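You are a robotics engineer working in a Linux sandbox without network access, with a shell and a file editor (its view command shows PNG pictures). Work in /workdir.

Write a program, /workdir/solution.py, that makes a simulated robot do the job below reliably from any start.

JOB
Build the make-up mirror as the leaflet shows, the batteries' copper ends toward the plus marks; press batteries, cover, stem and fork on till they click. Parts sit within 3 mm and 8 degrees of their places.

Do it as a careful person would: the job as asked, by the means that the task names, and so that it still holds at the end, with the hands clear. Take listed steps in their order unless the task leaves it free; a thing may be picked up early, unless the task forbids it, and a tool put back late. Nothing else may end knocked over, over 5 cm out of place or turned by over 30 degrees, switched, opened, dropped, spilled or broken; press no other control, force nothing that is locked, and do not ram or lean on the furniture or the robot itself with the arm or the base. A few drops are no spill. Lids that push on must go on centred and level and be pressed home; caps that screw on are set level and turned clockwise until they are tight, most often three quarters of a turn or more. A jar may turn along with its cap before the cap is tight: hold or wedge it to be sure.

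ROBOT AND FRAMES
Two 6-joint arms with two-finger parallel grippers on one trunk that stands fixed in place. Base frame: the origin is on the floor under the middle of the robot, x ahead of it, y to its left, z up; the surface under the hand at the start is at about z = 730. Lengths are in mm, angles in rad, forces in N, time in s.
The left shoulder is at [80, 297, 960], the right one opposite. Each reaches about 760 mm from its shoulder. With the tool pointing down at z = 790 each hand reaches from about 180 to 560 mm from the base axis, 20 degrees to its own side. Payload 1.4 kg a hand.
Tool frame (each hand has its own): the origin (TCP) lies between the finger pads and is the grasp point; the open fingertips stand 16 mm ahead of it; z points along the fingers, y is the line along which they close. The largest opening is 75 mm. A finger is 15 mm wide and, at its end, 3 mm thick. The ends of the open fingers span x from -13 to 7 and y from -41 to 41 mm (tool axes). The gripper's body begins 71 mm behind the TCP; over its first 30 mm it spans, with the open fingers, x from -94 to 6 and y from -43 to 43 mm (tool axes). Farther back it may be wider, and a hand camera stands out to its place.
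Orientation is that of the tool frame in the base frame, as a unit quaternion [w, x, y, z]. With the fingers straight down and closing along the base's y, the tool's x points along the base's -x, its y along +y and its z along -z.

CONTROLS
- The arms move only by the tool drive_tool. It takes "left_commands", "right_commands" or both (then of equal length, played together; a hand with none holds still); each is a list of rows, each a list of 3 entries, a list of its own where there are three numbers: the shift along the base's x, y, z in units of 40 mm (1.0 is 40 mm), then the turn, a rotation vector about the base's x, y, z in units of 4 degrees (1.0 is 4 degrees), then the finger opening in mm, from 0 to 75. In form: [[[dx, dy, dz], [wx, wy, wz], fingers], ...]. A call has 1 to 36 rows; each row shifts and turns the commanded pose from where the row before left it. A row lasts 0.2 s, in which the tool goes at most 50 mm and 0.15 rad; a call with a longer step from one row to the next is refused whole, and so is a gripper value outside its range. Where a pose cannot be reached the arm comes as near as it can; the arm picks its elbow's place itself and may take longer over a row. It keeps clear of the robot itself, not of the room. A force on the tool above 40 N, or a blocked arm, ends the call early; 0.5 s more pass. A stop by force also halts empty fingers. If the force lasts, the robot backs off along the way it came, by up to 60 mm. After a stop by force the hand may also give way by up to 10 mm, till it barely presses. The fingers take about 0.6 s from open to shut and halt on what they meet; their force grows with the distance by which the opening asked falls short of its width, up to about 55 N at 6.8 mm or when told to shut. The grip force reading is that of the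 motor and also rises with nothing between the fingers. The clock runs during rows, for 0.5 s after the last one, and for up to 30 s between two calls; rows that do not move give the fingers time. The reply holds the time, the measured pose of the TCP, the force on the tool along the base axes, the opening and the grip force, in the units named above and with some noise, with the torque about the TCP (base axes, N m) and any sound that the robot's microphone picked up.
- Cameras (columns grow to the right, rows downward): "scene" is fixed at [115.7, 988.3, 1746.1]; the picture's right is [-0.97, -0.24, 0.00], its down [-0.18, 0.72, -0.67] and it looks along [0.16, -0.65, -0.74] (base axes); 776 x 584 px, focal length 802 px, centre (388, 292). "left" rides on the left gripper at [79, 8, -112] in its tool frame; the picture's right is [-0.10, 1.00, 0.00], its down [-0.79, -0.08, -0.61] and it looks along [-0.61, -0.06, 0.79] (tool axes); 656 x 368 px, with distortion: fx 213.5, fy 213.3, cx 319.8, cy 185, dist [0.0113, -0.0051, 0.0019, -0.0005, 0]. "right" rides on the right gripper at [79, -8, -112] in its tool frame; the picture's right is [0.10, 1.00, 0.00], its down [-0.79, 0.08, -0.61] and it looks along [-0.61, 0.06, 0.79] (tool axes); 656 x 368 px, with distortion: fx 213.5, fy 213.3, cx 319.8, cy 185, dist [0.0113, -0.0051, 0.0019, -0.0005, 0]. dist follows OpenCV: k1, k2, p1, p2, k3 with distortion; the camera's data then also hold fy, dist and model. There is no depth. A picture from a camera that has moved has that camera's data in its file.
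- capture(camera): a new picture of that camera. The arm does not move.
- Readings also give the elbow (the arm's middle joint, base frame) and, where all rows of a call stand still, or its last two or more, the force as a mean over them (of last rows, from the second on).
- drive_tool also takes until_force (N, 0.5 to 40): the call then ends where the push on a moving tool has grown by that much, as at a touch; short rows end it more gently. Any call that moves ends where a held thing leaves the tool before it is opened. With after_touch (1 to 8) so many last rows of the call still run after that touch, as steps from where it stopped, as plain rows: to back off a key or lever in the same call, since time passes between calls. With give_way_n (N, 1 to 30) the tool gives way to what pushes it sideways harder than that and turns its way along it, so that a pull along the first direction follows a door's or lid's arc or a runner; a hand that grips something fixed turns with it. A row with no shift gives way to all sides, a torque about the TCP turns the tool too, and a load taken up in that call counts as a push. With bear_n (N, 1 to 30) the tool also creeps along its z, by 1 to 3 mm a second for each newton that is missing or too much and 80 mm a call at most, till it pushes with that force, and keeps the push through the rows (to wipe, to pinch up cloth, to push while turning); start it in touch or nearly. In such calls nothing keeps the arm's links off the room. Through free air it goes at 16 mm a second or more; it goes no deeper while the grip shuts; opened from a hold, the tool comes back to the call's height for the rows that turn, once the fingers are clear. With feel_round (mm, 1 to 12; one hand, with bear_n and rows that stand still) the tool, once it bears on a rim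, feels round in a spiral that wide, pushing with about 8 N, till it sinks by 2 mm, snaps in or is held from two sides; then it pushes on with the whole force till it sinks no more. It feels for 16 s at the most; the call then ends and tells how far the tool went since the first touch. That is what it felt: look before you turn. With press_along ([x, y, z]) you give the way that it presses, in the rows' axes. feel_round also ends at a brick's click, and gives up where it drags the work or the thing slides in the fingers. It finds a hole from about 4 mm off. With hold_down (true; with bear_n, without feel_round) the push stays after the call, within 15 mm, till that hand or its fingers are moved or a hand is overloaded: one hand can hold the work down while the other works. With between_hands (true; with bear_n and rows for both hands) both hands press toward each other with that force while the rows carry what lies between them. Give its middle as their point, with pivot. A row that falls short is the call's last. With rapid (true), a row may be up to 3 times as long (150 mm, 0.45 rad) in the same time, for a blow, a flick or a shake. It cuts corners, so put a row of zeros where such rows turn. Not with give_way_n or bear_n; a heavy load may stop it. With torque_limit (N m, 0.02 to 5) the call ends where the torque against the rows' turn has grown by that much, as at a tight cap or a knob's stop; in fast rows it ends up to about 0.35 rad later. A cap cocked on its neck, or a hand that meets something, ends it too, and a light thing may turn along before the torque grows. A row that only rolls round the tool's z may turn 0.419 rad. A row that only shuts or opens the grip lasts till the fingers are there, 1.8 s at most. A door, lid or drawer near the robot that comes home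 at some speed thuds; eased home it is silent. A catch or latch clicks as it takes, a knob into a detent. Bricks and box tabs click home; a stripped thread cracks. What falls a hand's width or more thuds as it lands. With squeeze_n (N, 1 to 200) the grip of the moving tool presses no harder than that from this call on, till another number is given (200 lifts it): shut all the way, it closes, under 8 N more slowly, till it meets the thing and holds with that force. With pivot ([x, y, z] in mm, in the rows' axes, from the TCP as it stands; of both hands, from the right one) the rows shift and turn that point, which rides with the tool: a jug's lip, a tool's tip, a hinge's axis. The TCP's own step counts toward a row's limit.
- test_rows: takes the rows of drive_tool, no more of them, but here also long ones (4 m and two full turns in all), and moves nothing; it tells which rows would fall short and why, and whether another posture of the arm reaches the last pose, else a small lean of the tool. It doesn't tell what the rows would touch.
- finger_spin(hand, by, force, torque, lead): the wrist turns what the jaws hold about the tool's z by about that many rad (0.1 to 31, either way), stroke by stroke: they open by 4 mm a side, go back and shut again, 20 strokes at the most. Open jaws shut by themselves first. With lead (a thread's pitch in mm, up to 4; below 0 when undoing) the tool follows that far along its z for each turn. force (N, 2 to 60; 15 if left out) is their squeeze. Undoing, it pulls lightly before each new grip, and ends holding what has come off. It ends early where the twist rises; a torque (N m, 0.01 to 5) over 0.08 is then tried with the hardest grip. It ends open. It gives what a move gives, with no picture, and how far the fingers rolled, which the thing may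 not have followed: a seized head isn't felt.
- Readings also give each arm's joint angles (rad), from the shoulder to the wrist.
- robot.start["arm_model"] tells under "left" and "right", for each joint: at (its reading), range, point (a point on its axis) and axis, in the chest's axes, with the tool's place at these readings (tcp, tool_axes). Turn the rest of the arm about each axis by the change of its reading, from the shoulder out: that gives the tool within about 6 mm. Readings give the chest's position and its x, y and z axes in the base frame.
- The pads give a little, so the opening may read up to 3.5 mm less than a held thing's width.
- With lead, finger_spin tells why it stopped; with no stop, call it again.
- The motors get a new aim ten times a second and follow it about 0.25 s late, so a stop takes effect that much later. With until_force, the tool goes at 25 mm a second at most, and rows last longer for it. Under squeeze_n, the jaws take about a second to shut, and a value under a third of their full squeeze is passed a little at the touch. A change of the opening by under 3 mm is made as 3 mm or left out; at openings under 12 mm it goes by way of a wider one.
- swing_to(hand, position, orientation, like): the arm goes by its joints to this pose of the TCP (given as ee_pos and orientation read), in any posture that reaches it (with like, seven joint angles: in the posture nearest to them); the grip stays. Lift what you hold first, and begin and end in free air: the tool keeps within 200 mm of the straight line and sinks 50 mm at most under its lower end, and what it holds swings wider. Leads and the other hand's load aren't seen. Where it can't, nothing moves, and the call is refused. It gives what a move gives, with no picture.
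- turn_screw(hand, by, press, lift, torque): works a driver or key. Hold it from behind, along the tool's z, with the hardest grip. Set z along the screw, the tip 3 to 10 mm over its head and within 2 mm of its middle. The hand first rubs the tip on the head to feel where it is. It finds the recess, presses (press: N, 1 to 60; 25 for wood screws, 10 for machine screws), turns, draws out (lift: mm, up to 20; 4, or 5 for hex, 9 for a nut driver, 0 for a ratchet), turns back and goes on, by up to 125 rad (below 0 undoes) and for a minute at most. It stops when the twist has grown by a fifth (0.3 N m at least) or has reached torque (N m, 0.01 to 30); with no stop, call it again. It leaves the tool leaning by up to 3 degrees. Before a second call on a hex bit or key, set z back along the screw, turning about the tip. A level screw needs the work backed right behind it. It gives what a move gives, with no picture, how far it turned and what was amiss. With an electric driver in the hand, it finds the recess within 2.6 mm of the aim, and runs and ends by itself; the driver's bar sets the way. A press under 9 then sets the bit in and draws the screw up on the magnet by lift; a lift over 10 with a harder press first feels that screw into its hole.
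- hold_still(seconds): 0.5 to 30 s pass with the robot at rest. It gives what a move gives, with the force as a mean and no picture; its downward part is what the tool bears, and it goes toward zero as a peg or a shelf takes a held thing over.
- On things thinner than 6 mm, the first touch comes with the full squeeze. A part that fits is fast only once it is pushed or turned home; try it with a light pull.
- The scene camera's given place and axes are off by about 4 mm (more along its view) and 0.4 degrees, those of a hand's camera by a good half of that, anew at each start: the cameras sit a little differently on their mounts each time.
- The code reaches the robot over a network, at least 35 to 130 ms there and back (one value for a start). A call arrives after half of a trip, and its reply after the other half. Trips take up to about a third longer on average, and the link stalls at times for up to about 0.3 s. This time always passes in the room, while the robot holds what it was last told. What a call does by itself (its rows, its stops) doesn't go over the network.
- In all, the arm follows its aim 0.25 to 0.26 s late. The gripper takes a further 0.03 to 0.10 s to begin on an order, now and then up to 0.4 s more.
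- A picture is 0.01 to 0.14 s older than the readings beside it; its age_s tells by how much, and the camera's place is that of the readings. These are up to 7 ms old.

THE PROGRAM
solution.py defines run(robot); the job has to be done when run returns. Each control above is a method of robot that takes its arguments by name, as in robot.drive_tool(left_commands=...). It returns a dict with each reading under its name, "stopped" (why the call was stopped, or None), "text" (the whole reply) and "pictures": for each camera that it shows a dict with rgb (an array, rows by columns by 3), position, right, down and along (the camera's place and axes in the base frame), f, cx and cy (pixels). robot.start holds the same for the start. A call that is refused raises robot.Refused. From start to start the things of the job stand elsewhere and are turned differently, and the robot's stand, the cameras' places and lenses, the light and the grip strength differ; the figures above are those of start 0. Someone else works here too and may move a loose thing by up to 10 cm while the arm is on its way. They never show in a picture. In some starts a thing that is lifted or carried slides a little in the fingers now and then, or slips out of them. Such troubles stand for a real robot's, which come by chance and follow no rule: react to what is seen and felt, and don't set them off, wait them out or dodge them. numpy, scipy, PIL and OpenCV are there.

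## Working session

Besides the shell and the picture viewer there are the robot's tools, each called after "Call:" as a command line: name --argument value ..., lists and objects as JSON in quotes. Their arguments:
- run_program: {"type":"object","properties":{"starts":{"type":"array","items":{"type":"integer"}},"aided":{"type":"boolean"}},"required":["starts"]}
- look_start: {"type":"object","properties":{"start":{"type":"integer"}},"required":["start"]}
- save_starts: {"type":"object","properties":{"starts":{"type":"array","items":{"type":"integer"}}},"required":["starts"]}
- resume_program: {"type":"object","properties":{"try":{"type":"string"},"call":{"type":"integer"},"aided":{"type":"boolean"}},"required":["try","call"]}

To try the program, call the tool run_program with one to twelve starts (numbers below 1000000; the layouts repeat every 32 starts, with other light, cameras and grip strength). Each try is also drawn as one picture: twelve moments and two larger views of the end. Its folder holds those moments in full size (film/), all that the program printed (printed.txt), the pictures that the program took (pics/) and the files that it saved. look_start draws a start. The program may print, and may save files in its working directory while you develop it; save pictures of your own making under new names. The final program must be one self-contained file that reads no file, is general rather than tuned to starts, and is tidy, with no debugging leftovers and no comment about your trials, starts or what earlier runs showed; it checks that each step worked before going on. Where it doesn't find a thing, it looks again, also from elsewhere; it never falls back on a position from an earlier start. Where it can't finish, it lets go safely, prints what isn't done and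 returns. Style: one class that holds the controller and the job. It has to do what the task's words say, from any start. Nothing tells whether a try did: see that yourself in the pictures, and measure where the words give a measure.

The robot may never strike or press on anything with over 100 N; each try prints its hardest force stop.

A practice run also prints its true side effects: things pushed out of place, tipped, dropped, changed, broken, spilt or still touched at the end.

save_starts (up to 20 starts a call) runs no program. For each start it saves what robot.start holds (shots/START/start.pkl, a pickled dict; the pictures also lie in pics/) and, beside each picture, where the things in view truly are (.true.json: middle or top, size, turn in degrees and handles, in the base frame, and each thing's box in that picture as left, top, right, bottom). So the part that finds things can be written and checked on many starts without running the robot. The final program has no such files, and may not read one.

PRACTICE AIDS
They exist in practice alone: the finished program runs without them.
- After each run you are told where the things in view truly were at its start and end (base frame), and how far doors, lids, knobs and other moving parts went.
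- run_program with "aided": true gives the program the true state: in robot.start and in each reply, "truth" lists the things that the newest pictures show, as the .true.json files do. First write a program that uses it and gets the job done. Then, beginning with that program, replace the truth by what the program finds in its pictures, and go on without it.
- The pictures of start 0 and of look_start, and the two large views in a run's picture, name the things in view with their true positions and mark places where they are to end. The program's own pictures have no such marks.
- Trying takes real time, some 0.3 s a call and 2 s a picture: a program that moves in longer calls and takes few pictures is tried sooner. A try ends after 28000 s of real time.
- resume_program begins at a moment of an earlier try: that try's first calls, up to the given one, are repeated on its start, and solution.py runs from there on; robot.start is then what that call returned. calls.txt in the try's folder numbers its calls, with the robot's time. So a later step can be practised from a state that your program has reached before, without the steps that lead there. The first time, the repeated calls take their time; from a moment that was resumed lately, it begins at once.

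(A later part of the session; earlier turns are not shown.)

```bash
cd /workdir && cat src/c_vision.py
```

```text
# ---------------------------------------------------------------- pictures
# A view holds a picture, its lens, the camera's pose in the room and, as screens, the shapes that block its sight.

def ramp(x, zero, one):
    return np.clip((x - zero) / (one - zero), 0, 1)


def material_maps(image):
    """How much each pixel looks like each material."""
    r, g, b = np.moveaxis(image, -1, 0)
    total = r + g + b
    warm, green = (r - b) / (total + 0.1), (g - (r + b) / 2) / (total + 0.1)
    yellow = cv2.GaussianBlur(np.log((g + 0.03) ** 2 / ((r + 0.03) * (b + 0.03))), (0, 0), 0.6)
    floor = (np.abs(warm) > 0.08) & (total > 0.8)
    if floor.sum() > 2000:
        light, yellow = total / np.percentile(total[floor], 60), yellow - np.median((yellow + 0.06 * (warm < 0))[floor])
    else:
        light, yellow = total / 2, yellow - 0.13
    blue = ramp(warm, -0.02, -0.09) * ramp(green, 0.08, 0.04)
    wood = ramp(warm, 0.07, 0.13) * ramp(green, -0.025, -0.005)
    maps = {BLUE: blue, PINK: (1 - blue) * (1 - wood) * ramp(total, 0.45, 0.9),
            WHITE: ramp(np.abs(warm - 0.012), 0.085, 0.045) * ramp(light, 0.4, 0.7) * ramp(green, 0.06, 0.03),
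            BRASS: ramp(warm, 0.02, 0.08) * (0.25 + 0.75 * ramp(yellow, 0.03, 0.14)), GREEN: ramp(green, 0.05, 0.11) * ramp(warm, 0.1, 0.03),
            COPPER: ramp(warm, 0.05, 0.15) * np.maximum(ramp(green, 0.005, -0.02), 0.6 * ramp(light, 0.8, 0.55))}
    return {material: m.astype(np.float32) for material, m in maps.items()}


def develop(picture):
    image = cv2.GaussianBlur(np.asarray(picture['rgb'], np.float32) / 255, (0, 0), 0.6)
    return dict(image=image, maps=material_maps(image), dist=picture['dist'],
                focal=np.array([picture['f'], picture['fy']]), centre=np.array([picture['cx'], picture['cy']]) - 0.5)


def project(view, points):
    """Pixels of points that are given in the camera's frame."""
    x, y = np.moveaxis(points[..., :2] / np.maximum(points[..., 2:], 1e-3), -1, 0)
    k1, k2, p1, p2, k3 = view.dist
    r = np.minimum(x * x + y * y, 4.0)
    gain = 1 + r * (k1 + r * (k2 + r * k3))
    bent = np.stack([x * gain + 2 * p1 * x * y + p2 * (r + 2 * x * x), y * gain + p1 * (r + 2 * y * y) + 2 * p2 * x * y], -1)
    return bent * view.focal + view.centre


def in_picture(view, points, border=3):
    pixels = project(view, points)
    return (points[..., 2] > 20) & ((pixels > border) & (pixels < np.array(view.image.shape[1::-1]) - 1 - border)).all(-1)


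def sample(image, pixels):
    pixels = pixels.astype(np.float32)
    return cv2.remap(image, pixels[..., 0], pixels[..., 1], cv2.INTER_LINEAR, borderMode=cv2.BORDER_REPLICATE)


def unscreened(view, points, but=None, more=0.0):
    """Which points, given in the camera's frame, no screen of the view hides; that named by but is left out."""
    centres = carry(inverse(view.camera), view.balls[:, :3])
    ahead = unit(points) @ centres.T
    along = np.clip(ahead, 0, norm(points)[:, None])
    free = (along * (along - 2 * ahead) + norm(centres) ** 2 > view.balls[:, 3] ** 2).all(1)
    for name, shape, T, grow in view.screens:
        if name != but and free.any():
            grow += more
            back = inverse(T) @ view.camera
            local = carry(back, points[free])
            ends = (np.array([shape.low - grow, shape.high + grow])[:, None] - local) / (back[:3, 3] - local + 1e-9)
            near = np.maximum(ends.min(0).max(1), 0) < np.minimum(ends.max(0).min(1), 1)
            free[np.flatnonzero(free)[near]] = ~screened(shape, local[near], back[:3, 3], grow)
    return free


def visible_bits(view, name, shape, M):
    """The bits of edge that show when the shape has the pose M in the camera's frame, about one for every two pixels."""
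    eye = inverse(M)[:3, 3]
    bits = shape.bits
    rays = unit(eye - bits[:, :3])
    a, b = (rays * bits[:, 6:9]).sum(1), (rays * bits[:, 9:12]).sum(1)
    bend = (bits[:, 6:9] * bits[:, 9:12]).sum(1)
    rim = a * b < 0
    i = np.flatnonzero(rim | (((bend < 0.85) | (bend > 0.99999)) & (a > 0) & (b > 0)))
    i = i[in_picture(view, carry(M, bits[i, :3]))]
    points = carry(M, bits[i, :3])
    pixels = project(view, points)
    along = (project(view, points + 0.1 * bits[i, 3:6] @ M[:3, :3].T) - pixels) * 10
    run = np.cumsum(np.minimum(norm(along) * bits[i, 13], 6))
    keep = np.flatnonzero(np.diff(run // 2, prepend=0) > 0)
    length = np.diff(run[keep], prepend=0)
    free = ~screened(shape, bits[i[keep], :3], eye, -0.25)
    free[free] = unscreened(view, points[keep[free]], name)
    keep, i = keep[free], i[keep[free]]
    across = unit(along[keep])[:, ::-1] * (1, -1)
    normal = unit(np.abs(b[i])[:, None] * bits[i, 6:9] + np.abs(a[i])[:, None] * bits[i, 9:12])
    outward = project(view, points[keep] + 0.1 * normal @ M[:3, :3].T) - pixels[keep]
    across *= np.where((across * outward).sum(1) < 0, -1, 1)[:, None]
    return Record(local=bits[i, :3], points=points[keep], pixels=pixels[keep], across=across, rim=rim[i],
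                  material=bits[i, 12].astype(int), length=length[free])


def edge_evidence(view, seen, offsets):
    """For each bit and each offset across it: the colour step there, and how well it fits the bit, from 0 to 1."""
    pitch = offsets[1] - offsets[0]
    near, far = max(1, round(1 / pitch)), max(1, round(2.5 / pitch))
    wide = offsets[0] + pitch * np.arange(-far, len(offsets) + far)
    pixels = seen.pixels[:, None] + wide[:, None] * seen.across[:, None]
    beside = seen.across[:, None, ::-1] * (1, -1)
    colours = sum(sample(view.image, pixels + k * beside) for k in (-1, 0, 1)) / 3

    def rise(profile, span):
        return profile[:, far + span:len(wide) - far + span] - profile[:, far - span:len(wide) - far - span]

    step = norm(rise(colours, near))
    strength = 1 - np.exp(-np.maximum(step - 0.02, 0) / 0.15)
    fit = 0.45 * strength
    for material, likeness in view.maps.items():
        mine = seen.rim & (seen.material == material)
        if mine.any():
            fit[mine] = strength[mine] * np.maximum(0.35 - 0.65 * rise(sample(likeness, pixels[mine]), far), 0)
    return step, fit


def gather(terms, D, reach, pitch):
    """Stacks the evidence of all terms about the pose D, with how each bit moves across itself as D is twisted."""
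    offsets = steps(-reach, reach, pitch)
    rows = []
    for view, name, shape, before, after in terms:
        seen = visible_bits(view, name, shape, before @ D @ after)
        if len(seen.local):
            pull = np.stack([((project(view, seen.points + 0.1 * axis) - seen.pixels) * seen.across).sum(1) * 10
                             for axis in (before @ D)[:3, :3].T], 1)
            rows.append((np.c_[pull, np.cross(carry(after, seen.local), pull)], np.minimum(seen.length, 3) / 3, seen.rim,
                         *edge_evidence(view, seen, offsets)))
    if not rows:
        return None
    J, weight, rim, step, fit = (np.concatenate(column) for column in zip(*rows))
    return Record(J=J, weight=weight, rim=rim, step=step, fit=fit, offsets=offsets)


def search(found, prior, gone, random):
    """The twist that best lays the bits on the evidence, found by breeding random tries."""
    pick = random.permutation(len(found.J))[:350]
    J, weight = found.J[pick], found.weight[pick] * min(1.0, 60 / found.weight[pick].sum())
    pitch, reach = found.offsets[1] - found.offsets[0], found.offsets[-1]
    moved = (J.T * weight) @ J / weight.sum()
    best = np.zeros((1, 6))
    for spread, brood, keep in ((0.4, 1200, 40), (0.2, 20, 30), (0.1, 20, 16), (0.05, 25, 8), (0.025, 30, 1)):
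        blur = max(0.4 * spread * reach / pitch, 0.6)
        table = cv2.GaussianBlur(cv2.dilate(found.fit[pick], np.ones((1, int(blur) * 2 + 1))), (0, 1), blur)
        table = np.pad(table, ((0, 0), (1, 1)), constant_values=table.mean()) * weight[:, None]
        root = np.linalg.cholesky(np.linalg.inv(3 * moved / (spread * reach) ** 2 + prior * (0.4 / spread)))
        tries = np.vstack([best, np.repeat(best, brood, 0) + random.normal(size=(len(best) * brood, 6)) @ root.T])
        columns = np.clip(np.rint((tries @ J.T + reach) / pitch).astype(int) + 1, 0, table.shape[1] - 1)
        score = table[np.arange(len(J)), columns].sum(1) - 0.5 * (((tries + gone) @ prior) * (tries + gone)).sum(1)
        best = tries[np.argsort(-score)[:keep]]
    return best[0]


def polish(found, prior, gone):
    """The twist that draws the bits onto their nearest fitting colour steps, and the information that these give.
    Blur makes a whole outline look a little too wide or too narrow, which is fitted as a seventh value."""
    a, b, c = found.step[:, :-2], found.step[:, 1:-1], found.step[:, 2:]
    peak = (b >= a) & (b > c)
    reach, pitch = found.offsets[-1], found.offsets[1] - found.offsets[0]
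    at = np.where(peak, found.offsets[1:-1] + pitch * 0.5 * (a - c) / np.minimum(a - 2 * b + c, -1e-6), 0)
    merit = peak * found.fit[:, 1:-1]
    choice = np.arange(len(at)), (merit * np.exp(-(at / reach) ** 2 * 1.5)).argmax(1)
    at, d, J, prior = at[choice], np.zeros(7), np.c_[found.J, found.rim], np.pad(prior, (0, 1))
    for scale in (reach / 2, reach / 4, 0.5, 0.5):
        weight = found.weight * merit[choice] / (1 + ((at - J @ d) / scale) ** 2)
        information = (J.T * weight) @ J + np.diag([0] * 6 + [0.3 ** -2])
        d = np.linalg.solve(information + prior, J.T @ (weight * at) - prior[:, :6] @ gone)
    hits = merit[choice] * np.exp(-0.5 * ((at - J @ d) / 0.7) ** 2)
    return d[:6], (information - np.outer(information[6], information[6]) / information[6, 6])[:6, :6], hits


def register(terms, spread, random):
    """Fits one pose D to the pictures, given that it lies about so far (6 values or a covariance) from none.

    A term (view, name, shape, before, after) says that the shape shows at before @ D @ after in the view's camera.
    The result's score is the mean fit of the outline, from 0 to 1, its support the count of bits that were seen,
    and its merit the evidence for it less what its unlikeliness costs."""
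    cover = np.diag(np.square(spread)) if np.ndim(spread) == 1 else spread
    prior, D = np.linalg.inv(cover), np.eye(4)
    nothing = Record(pose=D, score=0.0, support=0.0, merit=-99.0, information=np.zeros((6, 6)))
    found = gather(terms, D, 1, 1)
    if found is None:
        return nothing
    reach = np.clip(2.8 * np.sqrt(np.percentile(((found.J @ cover) * found.J).sum(1), 80)), 4, 60)
    while reach >= 4 and found is not None:
        D = D @ twist(search(gather(terms, D, round(reach), 1.0), prior, untwist(D), random))
        found, reach = gather(terms, D, 1, 1), reach / 3
    for reach in (3, 2, 2):
        found = gather(terms, D, reach, 0.5)
        if found is None:
            return nothing
        d, information, hits = polish(found, prior, untwist(D))
        D = D @ twist(d)
    evidence, support = hits @ found.weight, found.weight.sum()
    return Record(pose=D, score=evidence / (found.weight @ np.where(found.rim, 1, 0.45)), support=support, information=information,
                  merit=evidence * min(1, 60 / support) - 0.5 * untwist(D) @ prior @ untwist(D))


def stem_roll(view, M):
    """How far the square ends show the stem to be turned about its axis from the pose M, and how much that betters their fit."""
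    rolls, merits = steps(-44, 44, 2) * DEG, []
    for roll in rolls:
        seen, merit = visible_bits(view, 'stem', STEM_SQUARES, M @ turn(2, roll)), 0.0
        for sign in (1, -1) if len(seen.local) else ():
            merit += sign * edge_evidence(view, seen, steps(-1, 1, 0.5))[1].mean(1) @ np.minimum(seen.length, 4)
            seen.across = seen.across[:, ::-1] * (1, -1)
        merits.append(merit)
    return rolls[np.argmax(merits)], max(merits) - merits[np.argmin(np.abs(rolls))]


# ---------------------------------------------------------------- finding things

def relief(things):
    """A map of the heights of the table and of all that is low in the given shapes and poses, one pixel to the mm."""
    heights = np.full((2 * MAP, 2 * MAP), TABLE, np.float32)
    solids = [carry(T, s.corners) for shape, T in things for s in shape.solids]
    for corners in sorted(solids, key=lambda c: c[:, 2].max()):
        top = corners[:, 2].max()
        if top < BOARD + 50:
            cv2.fillConvexPoly(heights, cv2.convexHull(np.rint(corners[:, :2] + MAP).astype(np.int32)), top + (top > BOARD + 1))
    return heights


def ground(heights, points):
    """The heights of a relief under the points."""
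    pixels = np.clip(np.rint(points[..., :2] + MAP), 0, 2 * MAP - 1).astype(int)
    return heights[pixels[..., 1], pixels[..., 0]]


def settled(heights, kind, T):
    """The pose in which a thing comes to rest on a relief when it is let down from the pose T."""
    middle = middle_of(kind, T)
    for reach in (0.4, 0.12, 0.03):
        tilts = shift(*middle) @ twist(np.c_[np.zeros((81, 3)), np.transpose(grid(*[np.linspace(-reach, reach, 9)] * 2)), np.zeros(81)])
        tries = tilts @ shift(*-middle) @ T
        points = carry(tries, SHAPES[kind].bits[::2, :3])
        lifts = (ground(heights, points) - points[..., 2]).max(1)
        best = np.argmin(lifts + 2 * norm(untwist(tilts)[:, 3:]))
        T, middle = shift(z=lifts[best]) @ tries[best], middle + (0, 0, lifts[best])
    return T


def plan(views, points, materials, but=None):
    """For each material, how much the points (rows by columns) look like it on the whole; and how many views show them."""
    sums, count = np.zeros((len(materials),) + points.shape[:2], np.float32), np.zeros(points.shape[:2], np.float32)
    for view in views:
        local = carry(inverse(view.camera), points)
        free = in_picture(view, local)
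        free[free] = unscreened(view, local[free], but, 3.0)
        pixels, weight = project(view, local), free * np.minimum(1, (380 / norm(local)) ** 2)
        sums += weight * np.array([sample(view.maps[m], pixels) for m in materials])
        count += weight
    return sums / np.maximum(count, 0.3), count


def stamp(polygons, pitch, size, grow=0):
    """A picture of convex polygons, grown by so much, about its middle."""
    picture = np.zeros((8 * size + 4, 8 * size + 4), np.uint8)
    for corners in polygons:
        hull = cv2.convexHull(np.rint(corners[:, :2] * 4 / pitch + 4 * size + 1.5).astype(np.int32))
        cv2.fillConvexPoly(picture, hull, 1)
        cv2.polylines(picture, [hull], True, 1, 1 + round(8 * grow / pitch))
    return cv2.resize(picture.astype(np.float32), (2 * size + 1, 2 * size + 1), interpolation=cv2.INTER_AREA)


def likely_places(views, solids, period, frame, points, allowed, count, but=None, rim=(5, 15)):
    """Poses on the level of a frame, with their scores, at which the footprint of solids best fits the views' colours."""
    xs, ys, pitch = points[0, :, 0], points[:, 0, 1], points[0, 1, 0] - points[0, 0, 0]
    materials = sorted({s.material for s in solids} & set(views[0].maps))
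    likeness, seen = plan(views, carry(frame, points), materials, but)
    seen = np.minimum(seen / 0.3, 1)
    size, angles = int((max(norm(s.corners[:, :2]).max() for s in solids) + rim[1]) / pitch) + 1, np.arange(0, period, 6) * DEG
    scores = np.zeros((len(angles), len(ys), len(xs)))
    for k, angle in enumerate(angles):
        for material, layer in zip(materials, likeness):
            polygons = [carry(turn(2, angle), s.corners) for s in solids if s.material == material]
            inside, around = stamp(polygons, pitch, size), stamp(polygons, pitch, size, rim[1]) - stamp(polygons, pitch, size, rim[0])
            for sign, kernel in ((1, inside), (-1, around)):
                total, share = (cv2.filter2D(m, -1, kernel / kernel.sum(), borderType=cv2.BORDER_CONSTANT) for m in (layer, seen))
                scores[k] += sign * allowed * total / np.maximum(share, 0.6) / len(materials)
    places = []
    for _ in range(count):
        k, row, column = np.unravel_index(scores.argmax(), scores.shape)
        places.append((scores[k, row, column], frame @ shift(xs[column], ys[row]) @ turn(2, angles[k])))
        apart = np.abs((angles - angles[k] + period * DEG / 2) % (period * DEG) - period * DEG / 2)
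        scores[(apart < 45 * DEG)[:, None, None] & (np.hypot(xs[None] - xs[column], ys[:, None] - ys[row]) < 30)] = -1
    return places


def best_views(views, name, point, count):
    """Those of the views that show the point best, from different sides."""
    def shows(view):
        local = carry(inverse(view.camera), point[None])
        return in_picture(view, local, 12)[0] and unscreened(view, local, name)[0]

    left, chosen = [v for v in views if shows(v)], []
    while left and len(chosen) < count:
        rays, taken = ([v.camera[:3, 3] - point for v in group] for group in (left, chosen))
        alike = [max([unit(r) @ unit(t) for t in taken] + [0]) for r in rays]
        chosen.append(left.pop(np.argmin(norm(np.array(rays)) * (1 + np.array(alike) ** 8))))
    return chosen


def fit_thing(views, name, kind, T, spread, random):
    """Fits a thing that stands near the pose T; the spread is that of its middle, along and about the room's axes."""
    middle = shift(*middle_of(kind, T))
    fit = register([(v, name, SHAPES[kind], inverse(v.camera) @ middle, inverse(middle) @ T) for v in views], spread, random)
    fit.pose = middle @ fit.pose @ inverse(middle) @ T
    return fit


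def level(xs, ys):
    return np.stack(np.broadcast_arrays(xs[None], ys[:, None], 0.0), -1)


def seek(views, board, heights, name, kind, random, around=None, reach=0, known=(), count=4):
    """Fits of a thing that lies on a relief: at the known poses, and within reach of a point or else on and near the board."""
    if around is None:
        points = level(steps(-480, 480, 4), steps(TABLE_EDGE, 330, 4))
        allowed = norm(np.maximum(np.abs(points[..., :2]) - (330, 150), 0)) < 125
    else:
        x, y, _ = carry(inverse(board), around[None])[0]
        wide = reach + norm(SHAPES[kind].high - SHAPES[kind].low) / 2 + 15
        points = level(steps(x - wide, x + wide, 2.5), steps(max(y - wide, TABLE_EDGE), y + wide, 2.5))
        allowed = norm(points[..., :2] - (x, y)) < reach
    floor = cv2.GaussianBlur(ground(heights, carry(board, points)), (0, 0), 4) - BOARD
    places, fits = [], []
    for rest, period in RESTS[kind]:
        solids = placed(rest, SHAPES[kind]).solids
        height = max(s.corners[:, 2].max() for s in solids) / 2
        solids = [s for s in solids if s.corners[:, 2].min() < height < s.corners[:, 2].max()]
        points[..., 2] = floor + height
        places += [(likeness, place @ rest) for likeness, place in likely_places(views, solids, period, board, points, allowed, count, name)]
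    most = max(likeness for likeness, _ in places)
    places = [(likeness, settled(heights, kind, T)) for likeness, T in places if likeness > max(0.12, 0.6 * most)]
    for likeness, T in places + [(most, T) for T in known]:
        fits.append(fit_thing(best_views(views, name, middle_of(kind, T), 4), name, kind, T, np.r_[4, 4, 2.5, np.array([5, 5, 6]) * DEG], random))
        fits[-1].merit = fits[-1].score * min(1, fits[-1].support / 60) + 0.3 * likeness
    return fits


def find_board(views):
    points = level(steps(0, 900, 8), steps(-700, 700, 8))
    place = likely_places(views, SHAPES['board'].solids, 180, shift(z=BOARD), points, 1, 1, rim=(5, 50))[0][1]
    return place @ turn(2, PI if place[1, 0] > 0 else 0)


def find_leaflet(views, board, random):
    """The leaflet leans back from its lower edge, which shows as the near side of a white patch on the table."""
    points = level(steps(-450, 450, 5), steps(120, 420, 5)) + (0, 0, TABLE - BOARD)
    white = plan(views, carry(board, points), [WHITE], 'leaflet')[0][0]
    sheet, before = [oblong(210, (-96, -76), 0)], [oblong(240, (-120, -98), 0), oblong((-240, -215), (-98, -76), 0), oblong((215, 240), (-98, -76), 0)]
    angles = steps(-36, 36, 1.5) * DEG
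    kernels = [[stamp([carry(turn(2, a), p + (0, 96, 0)) for p in polygons], 5, 52) for polygons in (sheet, before)] for a in angles]
    scores = np.array([cv2.filter2D(white, -1, a / a.sum() - b / b.sum(), borderType=cv2.BORDER_CONSTANT) for a, b in kernels])
    k, row, column = np.unravel_index(scores.argmax(), scores.shape)
    T = board @ shift(*points[row, column]) @ turn(2, angles[k]) @ shift(0, 96)
    return fit_thing(best_views(views, 'leaflet', carry(T, np.array([[0, -60, 70]]))[0], 6), 'leaflet', 'leaflet', T,
                     np.r_[6, 10, 0.5, np.array([0.1, 0.1, 2]) * DEG], random).pose
```

```bash
cd /workdir && cat src/d_motion.py
```

```text
# What is learnt about the robot and the room as the job goes on, as one vector with its covariance: for each arm the
# error of its foot, of its joints' zeros and of its camera's mount, and a stray error of the joints that fades as they
# move; then how far the board, the base and each part lie from where they were first put down in the model.
FOOT, ZERO, MOUNT, STRAY = ({h: slice(24 * i + 6 * k, 24 * i + 6 * k + 6) for i, h in enumerate(HANDS)} for k in range(4))
PLACE = {name: slice(48 + 6 * i, 54 + 6 * i) for i, name in enumerate(('board', 'base', *PARTS))}
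STRAY_SPREAD = np.array([0.08, 0.06, 0.06, 0.11, 0.1, 0.1]) * DEG
ARM_GUESS = np.r_[0, 0, 0, 0, -0.9 * DEG, 0, 0, 0.3 * DEG, np.zeros(16)]
ARM_ROOT = np.diag(np.r_[3, 4, 2, np.array([0.25, 0.4, 0.1, 2.2, 0.4, 0.5, 2.8, 1.6, 2.8]) * DEG, 1.7, 1.7, 2.2, [0.2 * DEG] * 3, STRAY_SPREAD])
ARM_ROOT[[0, 2, 5, 6], [9, 9, 6, 5]] = 9.5, -1.8, -2.2 * DEG, 0.5 * DEG

# What keeps each arm from its orders, beside friction, is learnt apart: a standing error of each joint and the weight in the hand.
TRAIL_SPREAD = np.r_[np.array([0.06, 0.2, 0.15, 0.12, 0.1, 0.06]) * DEG, 0]
TRAIL_NOISE = np.array([0.2, 0.24, 0.3, 0.28, 0.16, 0.18]) * DEG
NUDGES = np.transpose(grid(*[np.array([0, -0.4, 0.4, -0.75, 0.75, -1.2, 1.2]) * DEG] * 6))


def spread(place, angle):
    """A spread for each of a pose's six values, from mm and degrees; each may be one number or three."""
    return np.r_[place + np.zeros(3), angle * np.full(3, DEG)]


# How far a part may slide in the fingers, in the tool's axes, and how far a thing may be shoved and still be followed.
SLIDE = spread((4, 0.3, 4), (1, 10, 1))
SHOVE = {'board': spread((7, 7, 0), (0, 0, 1.5)), 'base': spread((7, 7, 0), (0, 0, 10)), 'part': spread((7, 7, 2), (4, 4, 10))}

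# How far even a good fit in one picture may be off.
BLUR = {'board': spread(0.4, 0.08), 'base': spread((0.15, 0.15, 0.3), 0.1)}


class Failure(Exception):
    """A step did not work out."""


class MirrorBuilder:
    """The controller and the job."""

    def __init__(self, robot):
        self.robot = robot
        self.reply = robot.start
        self.random = np.random.default_rng(0)
        self.state = np.r_[ARM_GUESS, ARM_GUESS, np.zeros(6 * len(PLACE))]
        self.doubt = np.zeros((len(self.state),) * 2)
        self.doubt[:24, :24] = self.doubt[24:48, 24:48] = ARM_ROOT @ ARM_ROOT.T
        self.commanded = {h: self.read_pose(h) for h in HANDS}
        self.order = {h: backward(h, self.commanded[h]) for h in HANDS}
        self.trail = {h: np.zeros(7) for h in HANDS}
        self.trail_doubt = {h: np.diag(TRAIL_SPREAD ** 2) for h in HANDS}
        self.last_seen_at = {h: self.motors(h) for h in HANDS}
        self.opening = {h: 75.0 for h in HANDS}
        self.grips = {kind: grips(kind) for kind in ALIKE}
        self.things = {}
        self.lost, self.done = set(), set()
        self.hold, self.taken_at, self.failed_holds = None, None, []
        self.heard_click, self.finishing_tries, self.board_drawn = False, 0, False
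        self.seat_of = {'first battery': ('base', shift(-64, 13, 33)), 'second battery': ('base', shift(-64, -13, 33)),
                        'cover': ('base', shift(-64, 0, 22)), 'dish': ('base', shift(64, 0, 22)), 'stem': ('base', shift(z=22)),
                        'fork': ('stem', shift(z=84)), 'mirror': ('fork', shift(z=88))}
        self.put('stand', 'stand', np.eye(4))
        self.mount = {}
        for h in HANDS:
            picture = robot.capture(camera=h)['pictures'][h]
            axes = Rotation.from_matrix(np.array([picture[k] for k in ('right', 'down', 'along')]).T)
            self.mount[h] = inverse(self.commanded[h]) @ pose(axes.as_matrix(), picture['position'])

    # ------------------------------------------------------------ where the arms are

    def read_pose(self, hand):
        w, x, y, z = self.reply[hand + '_orientation']
        return pose(Rotation.from_quat([x, y, z, w]).as_matrix(), self.reply[hand + '_ee_pos'])

    def motors(self, hand):
        """The joint readings, refined by the reading of the tool's place, which has more digits."""
        q = joints_from_reading(hand, self.reply[hand + '_joint angles'])
        at = forward(hand, q)[:3, 3]
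        J = jacobian(hand, q, at)[:3]
        return q + J.T @ np.linalg.solve(J @ J.T + 2e4 * np.eye(3), self.reply[hand + '_ee_pos'] - at)

    def gap(self, hand):
        return self.reply[hand + '_finger_gap']

    def bent(self, hand):
        """The motors' angles with what the joints give beyond them."""
        q = self.motors(hand)
        return q - flex(STIFFNESS * (self.order[hand] - q) - burden(hand, q))

    def misreading(self, hand, bent, state=None):
        """How far the joints truly stand beyond such readings."""
        state = self.state if state is None else state
        return warp(hand, bent, state[..., FOOT[hand]]) + state[..., ZERO[hand]] + state[..., STRAY[hand]]

    def posture(self, hand, bent=None, state=None):
        """The true angles of the joints: now, or for other readings and states."""
        bent = self.bent(hand) if bent is None else bent
        return bent + self.misreading(hand, bent, state)

    def reading(self, hand, q, rounds=8):
        """What the joints read in the true postures q."""
        bent = q
        for _ in range(rounds):
            bent = q - self.misreading(hand, np.clip(bent, LOWEST - SLACK, HIGHEST + SLACK))
        return bent

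    def leeway(self, hand, q):
        """How far the nearest joint is from its limit, in truth or as read; negative beyond it."""
        room = leeway(q)
        near = (room > -0.1) & (room < 0.3)
        if near.any():
            room[near] = np.minimum(room[near], leeway(self.reading(hand, q[near], 2)))
        return room

    def tool(self, hand):
        return forward(hand, self.posture(hand))

    def eye(self, hand, state=None):
        """The camera's pose in the tool's frame."""
        return self.mount[hand] @ twist((self.state if state is None else state)[..., MOUNT[hand]])

    # ------------------------------------------------------------ where the things are

    def put(self, name, kind, T, doubt=None, anchor=None, frame=None):
        """Starts afresh on a thing's pose, with a doubt as for looseness. It rides on its anchor, a hand or a thing."""
        self.things[name] = Record(kind=kind, anchor=anchor, home=inverse(self.where(anchor)) @ T)
        if name in PLACE:
            at = PLACE[name]
            self.state[at] = self.doubt[at, :] = self.doubt[:, at] = 0
            self.loosen(name, doubt, frame)

    def looseness(self, name, doubt, frame=None):
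        """The covariance of a thing's moving by about so much along and about the axes of a frame, or the room's at its middle."""
        T = self.where(name)
        frame = shift(*middle_of(self.things[name].kind, T)) if frame is None else frame
        root = untwist(inverse(T) @ frame @ twist(np.diag(doubt) * 1e-3) @ inverse(frame) @ T).T * 1e3
        return root @ root.T

    def loosen(self, name, doubt, frame=None):
        self.doubt[PLACE[name], PLACE[name]] += self.looseness(name, doubt, frame)

    def reckon_moved(self, name, R):
        """Takes a thing to be turned, or shifted a little, by R in its own frame from how it was known."""
        at, axes = PLACE[name], np.kron(np.eye(2), R[:3, :3])
        self.things[name].home = self.things[name].home @ R
        self.state[at], self.doubt[at] = self.state[at] @ axes, axes.T @ self.doubt[at]
        self.doubt[:, at] = self.doubt[:, at] @ axes

    def where(self, name, state=None, bents=None):
        """The pose in the room of a thing or of a hand's tool: as known now, or for other states and readings."""
        state = self.state if state is None else state
        if name is None:
            return np.eye(4)
        if name in HANDS:
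            return forward(name, self.posture(name, bents and bents[name], state))
        return self.where(self.things[name].anchor, state, bents) @ self.on_anchor(name, state)

    def on_anchor(self, name, state=None):
        home = self.things[name].home
        return home @ twist((self.state if state is None else state)[..., PLACE[name]]) if name in PLACE else home

    def held(self, hand):
        """The name of what the hand holds, or None."""
        return next((name for name, thing in self.things.items() if thing.anchor == hand), None)

    def known(self, name):
        """Whether a thing's place is known, and that of all it rides on."""
        return name not in self.things or name not in self.lost and self.known(self.things[name].anchor)

    def scenery(self, *but):
        """The shapes and poses of the things that are not in a hand, by name."""
        return {name: (SHAPES[t.kind], self.where(name)) for name, t in self.things.items() if t.anchor not in HANDS and name not in but}

    def floor(self, *but):
        """The relief of all things whose place is known."""
        return relief([thing for name, thing in self.scenery(*but).items() if self.known(name)])

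    # ------------------------------------------------------------ keeping clear

    def load(self, hand):
        """The balls that ride on the tool: the hand's own, and points on what it holds."""
        name = self.held(hand)
        if name is None:
            return hand_balls(hand, self.opening[hand])
        return np.vstack([hand_balls(hand, self.gap(hand)), surface_balls(self.things[name].kind, self.on_anchor(name))])

    def clearance(self, hand, q, on_tool=None, scenery=None, alone=False, cap=35.0, give=0.0):
        """For each posture, how far the arm is from the table and the board (lowered by give), from the things,
        from its own shoulder and, unless alone, from the other arm."""
        centres, radii = arm_balls(hand, q, self.load(hand) if on_tool is None else on_tool)
        least = np.minimum((centres[..., 2] - radii).min(-1) - TABLE + give, cap)
        for name, (shape, T) in (self.scenery() if scenery is None else scenery).items():
            T = shift(z=-give) @ T if name == 'board' else T
            corners = carry(T, shape.corners)
            near = ((centres > corners.min(0) - cap - radii[:, None]) & (centres < corners.max(0) + cap + radii[:, None])).all(-1)
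            i, j = np.nonzero(near)
            local = carry(inverse(T), centres[i, j])
            near = np.maximum(local - shape.high, shape.low - local).max(1) - radii[j] < least[i]
            i, j, local = i[near], j[near], local[near]
            for k in range(0, len(i), 20000):
                np.minimum.at(least, i[k:k + 20000], distance(shape, local[k:k + 20000]) - radii[j[k:k + 20000]])
        few = np.flatnonzero((radii > 12) | (np.arange(len(radii)) % 7 == 0))
        low, outer = few[few < len(ARM_BALLS[1])], few[few >= len(ARM_BALLS[1]) + len(ARM_BALLS[2])]
        apart = norm(centres[:, low, None] - centres[:, None, outer]) - radii[low, None] - radii[outer]
        least = np.minimum(least, np.where(apart < 0, apart, cap).min((1, 2)))
        if not alone:
            other = other_hand(hand)
            theirs, their_radii = arm_balls(other, self.posture(other), self.load(other))
            for k in np.flatnonzero((their_radii > 12) | (np.arange(len(theirs)) % 7 == 0)):
                least = np.minimum(least, (norm(centres[:, few] - theirs[k]) - radii[few]).min(-1) - their_radii[k] - 25)
        return least

    def between(self, hand, a, b, step=35.0):
        """Postures from a (left out) to b, such that the tool goes at most about so far from one to the next."""
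        T = forward(hand, a + np.linspace(0, 1, 13)[:, None] * (b - a))
        d = untwist(inverse(T[:-1]) @ T[1:])
        count = int(np.ceil(max(norm(d[:, :3]).max(), norm(d[:, 3:]).max() * 320, 0.01) * 12 / step))
        return a + np.linspace(0, 1, count + 1)[1:, None] * (b - a)

    def route(self, hand, goal, tries=50):
        """Postures by way of which the arm gets to the goal with room to spare, or None. Ways are grown from both ends."""
        on_tool, scenery, margin = self.load(hand), self.scenery(), 28.0
        ends = np.array([self.posture(hand), goal])
        room, tips = self.clearance(hand, ends), forward(hand, ends)[:, :3, 3]

        def roomy(q):
            away = norm(forward(hand, q)[:, None, :3, 3] - tips)
            return self.clearance(hand, q, on_tool, scenery) >= np.minimum(margin, (room - 2 + margin / 140 * away).min(1))

        def free(a, b):
            path = self.between(hand, a, b, 20)
            return roomy(path[::-4]).all() and roomy(path).all()

        def shortened(way):
            k = next(k for k in range(len(way) - 1, 0, -1) if k == 1 or free(way[0], way[k]))
            return [way[k]] + (shortened(way[k:]) if k < len(way) - 1 else [])

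        if room[1] < 0:
            return None
        if free(*ends):
            return [goal]
        trees = [[ends[0]]], [[ends[1]]]
        for attempt in range(tries):
            side = attempt % 2
            way = trees[side][self.random.integers(len(trees[side]))]
            T, by = forward(hand, way[-1]), self.random.uniform(0, 1, (3, 40))
            vias = np.vstack([backward(hand, shift(z=120 * by[0]) @ T @ shift(z=-80 * by[1])),
                              way[-1] + by[0, :, None] * (HIGH - way[-1]) * (0, 1, 1, 0, 0, 0) + 0.4 * by[2, :, None] * self.random.normal(size=(40, 6))])
            vias = np.clip(vias, LOWEST, HIGHEST)
            merit = self.clearance(hand, vias, on_tool, scenery, cap=90.0) - 15 * (norm(vias - way[-1]) + norm(vias - ends[1 - side]))
            via = next((v for v in vias[np.argsort(-merit)[:48:6]] if free(way[-1], v)), None)
            if via is not None:
                trees[side].append(way + [via])
                for other in sorted(trees[1 - side], key=lambda w: -forward(hand, w[-1])[2, 3] + 50 * norm(w[-1] - via))[:4]:
                    if free(via, other[-1]):
                        return shortened((way + [via] + other[::-1])[::1 - 2 * side])
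            if attempt > 8:
                margin = max(8.0, margin - 0.8)
        return None

    # ------------------------------------------------------------ moving

    def send(self, hand, orders, opening=None, rest=1, **options):
        """Sends these angles to the motors, one set a row, and on the way a new opening; tells whether all rows ran."""
        rows = []
        for k, goal in enumerate(list(orders) + [None] * rest):
            if opening is not None and k >= len(orders) // 3:
                self.opening[hand] = float(np.clip(opening, 0, 75))
            goal = self.order[hand] if goal is None else np.clip(goal, LOWEST - SLACK, HIGHEST + SLACK)
            for q in self.between(hand, self.order[hand], goal, 45):
                T, last = forward(hand, q), self.commanded[hand]
                turned = Rotation.from_matrix(T[:3, :3] @ last[:3, :3].T).as_rotvec()
                rows.append([((T[:3, 3] - last[:3, 3]) / 40).tolist(), (turned / (4 * DEG)).tolist(), self.opening[hand]])
                self.order[hand], self.commanded[hand] = q, T
        for k in range(0, len(rows), 36):
            self.reply = self.robot.drive_tool(**{hand + '_commands': rows[k:k + 36]}, **options)
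            self.heard_click |= 'snap' in self.reply['text']
            if self.reply['stopped'] or 'short by' in self.reply['text']:
                self.take_over(hand)
                if self.held(hand):
                    self.check_grip(self.held(hand))
                return False
        return True

    def take_over(self, hand):
        """After rows that did not run as told, makes the pose that the tool has its commanded one. A stop does so for both hands."""
        for h in HANDS if self.reply['stopped'] else [hand]:
            self.commanded[h], self.order[h] = self.read_pose(h), backward(h, self.read_pose(h))
        if not self.reply['stopped']:
            with suppress(self.robot.Refused):
                self.reply = self.robot.swing_to(hand=hand, position=self.reply[hand + '_ee_pos'], orientation=self.reply[hand + '_orientation'])

    def leaning(self, hand, q, point):
        """How far the motors have to be told beyond the posture q for the point to push down with one newton."""
        return -jacobian(hand, q, point)[2] / STIFFNESS

    def trailing(self, hand, q):
        """The matrix that turns what is learnt of an arm into how far its joints stay behind their orders in the posture q."""
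        name = self.held(hand)
        load = middle_of(self.things[name].kind, forward(hand, q) @ self.on_anchor(name)) if name else None
        return np.c_[np.eye(6), -self.leaning(hand, q, load) if name else np.zeros(6)]

    def order_for(self, hand, q, heading):
        """What the motors have to be told for the joints to come to rest at q, each from the side that its heading gives."""
        torques = burden(hand, q)
        lag = (FRICTION + LOAD_FRICTION * np.abs(torques)) * heading + self.trailing(hand, q) @ self.trail[hand]
        return self.reading(hand, q) + flex(STIFFNESS * lag - torques) + lag

    def follow(self, hand, path, opening=None, free=False, **options):
        """Follows the postures of a path. If it runs slowly through free air, it teaches how the joints trail."""
        start = turned = last = self.posture(hand)
        heading, orders = np.zeros(6), []
        for q in path:
            moves = np.abs(q - last) > 0.15 * DEG
            turned = np.where(moves & (np.sign(q - last) != heading), last, turned)
            heading, last = np.where(moves, np.sign(q - last), heading), np.where(moves, q, last)
            orders.append(self.order_for(hand, np.where(heading, q, start), heading))
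        if not self.send(hand, orders, opening, **options):
            raise Failure('the %s arm was held up' % hand)
        now, doubt = self.posture(hand), self.trail_doubt[hand]
        doubt += np.diag(np.square(TRAIL_SPREAD)) * min(0.01 + 0.3 * norm(now - start), 0.3)
        ran = free & ((now - turned) * heading > 0.25 * DEG) & ((last - turned) * heading > 0.5 * DEG)
        H, error = self.trailing(hand, now)[ran], (path[-1] - now)[ran]
        cover = H @ doubt @ H.T + np.diag(TRAIL_NOISE[ran] ** 2)
        gain, limit = doubt @ H.T @ np.linalg.inv(cover), 2.5 * np.sqrt(np.diag(cover))
        self.trail[hand] += gain @ np.clip(error, -limit, limit)
        doubt -= gain @ H @ doubt

    def line(self, hand, start, goal, step):
        """The postures on the tool's straight way from one pose (left out) to another."""
        d = untwist(inverse(start) @ goal)
        count = int(max(norm(d[:3]), 200 * norm(d[3:])) / step) + 1
        return backward(hand, start @ twist(np.linspace(0, 1, count + 1)[1:, None] * d))

    def glide(self, hand, T, step=5.0, free=True, **options):
        self.follow(hand, self.line(hand, self.tool(hand), T, step), free=free, **options)

    def trim(self, hand, goal, frame, within):
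        """Corrects the tool's pose until the origin of a frame in the room, carried along from the goal, is within so much
        along its axes. A joint that moves at all jumps, so only those are moved that are worth their scatter."""
        for _ in range(4):
            q, now = self.posture(hand), self.tool(hand) @ inverse(goal) @ frame
            error = untwist(inverse(now) @ frame) / spread(within, 2)
            if norm(error[:3]) < 1:
                break
            J = np.kron(np.eye(2), frame[:3, :3].T) @ jacobian(hand, q, now[:3, 3]) / spread(within, 2)[:, None]
            costs = norm(NUDGES @ J.T - error) ** 2 + (NUDGES != 0) @ (norm(J.T) * TRAIL_NOISE) ** 2
            self.follow(hand, [q + 1.15 * NUDGES[np.argmin(costs)]])

    def reach(self, hand, goal, opening=None, tries=50):
        """Moves an arm to a posture if there is a free way; tells whether there was."""
        way = self.route(hand, goal, tries)
        if way:
            stops = [self.posture(hand)] + way
            path = np.vstack(stops[:1] + [self.between(hand, a, b, 18 if self.held(hand) else 35) for a, b in zip(stops, way)])
            self.follow(hand, np.vstack([path[1:-1], self.between(hand, path[-2], goal, 12)]), opening)
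        return bool(way)

    def travel(self, hand, goal, opening=None):
        """Moves an arm to a posture, with the other taken out of its way if need be."""
        if not self.reach(hand, goal, opening, 12):
            self.park(other_hand(hand))
            if not self.reach(hand, goal, opening):
                raise Failure('no free way for the %s arm' % hand)

    def park(self, hand):
        """Takes an arm out of the other's way."""
        goal = HIGH + (0.75 if hand == 'left' else -0.75, 0, 0, 0, 0, 0)
        if np.abs(self.posture(hand) - goal).max() > 0.1:
            self.reach(hand, goal)
```

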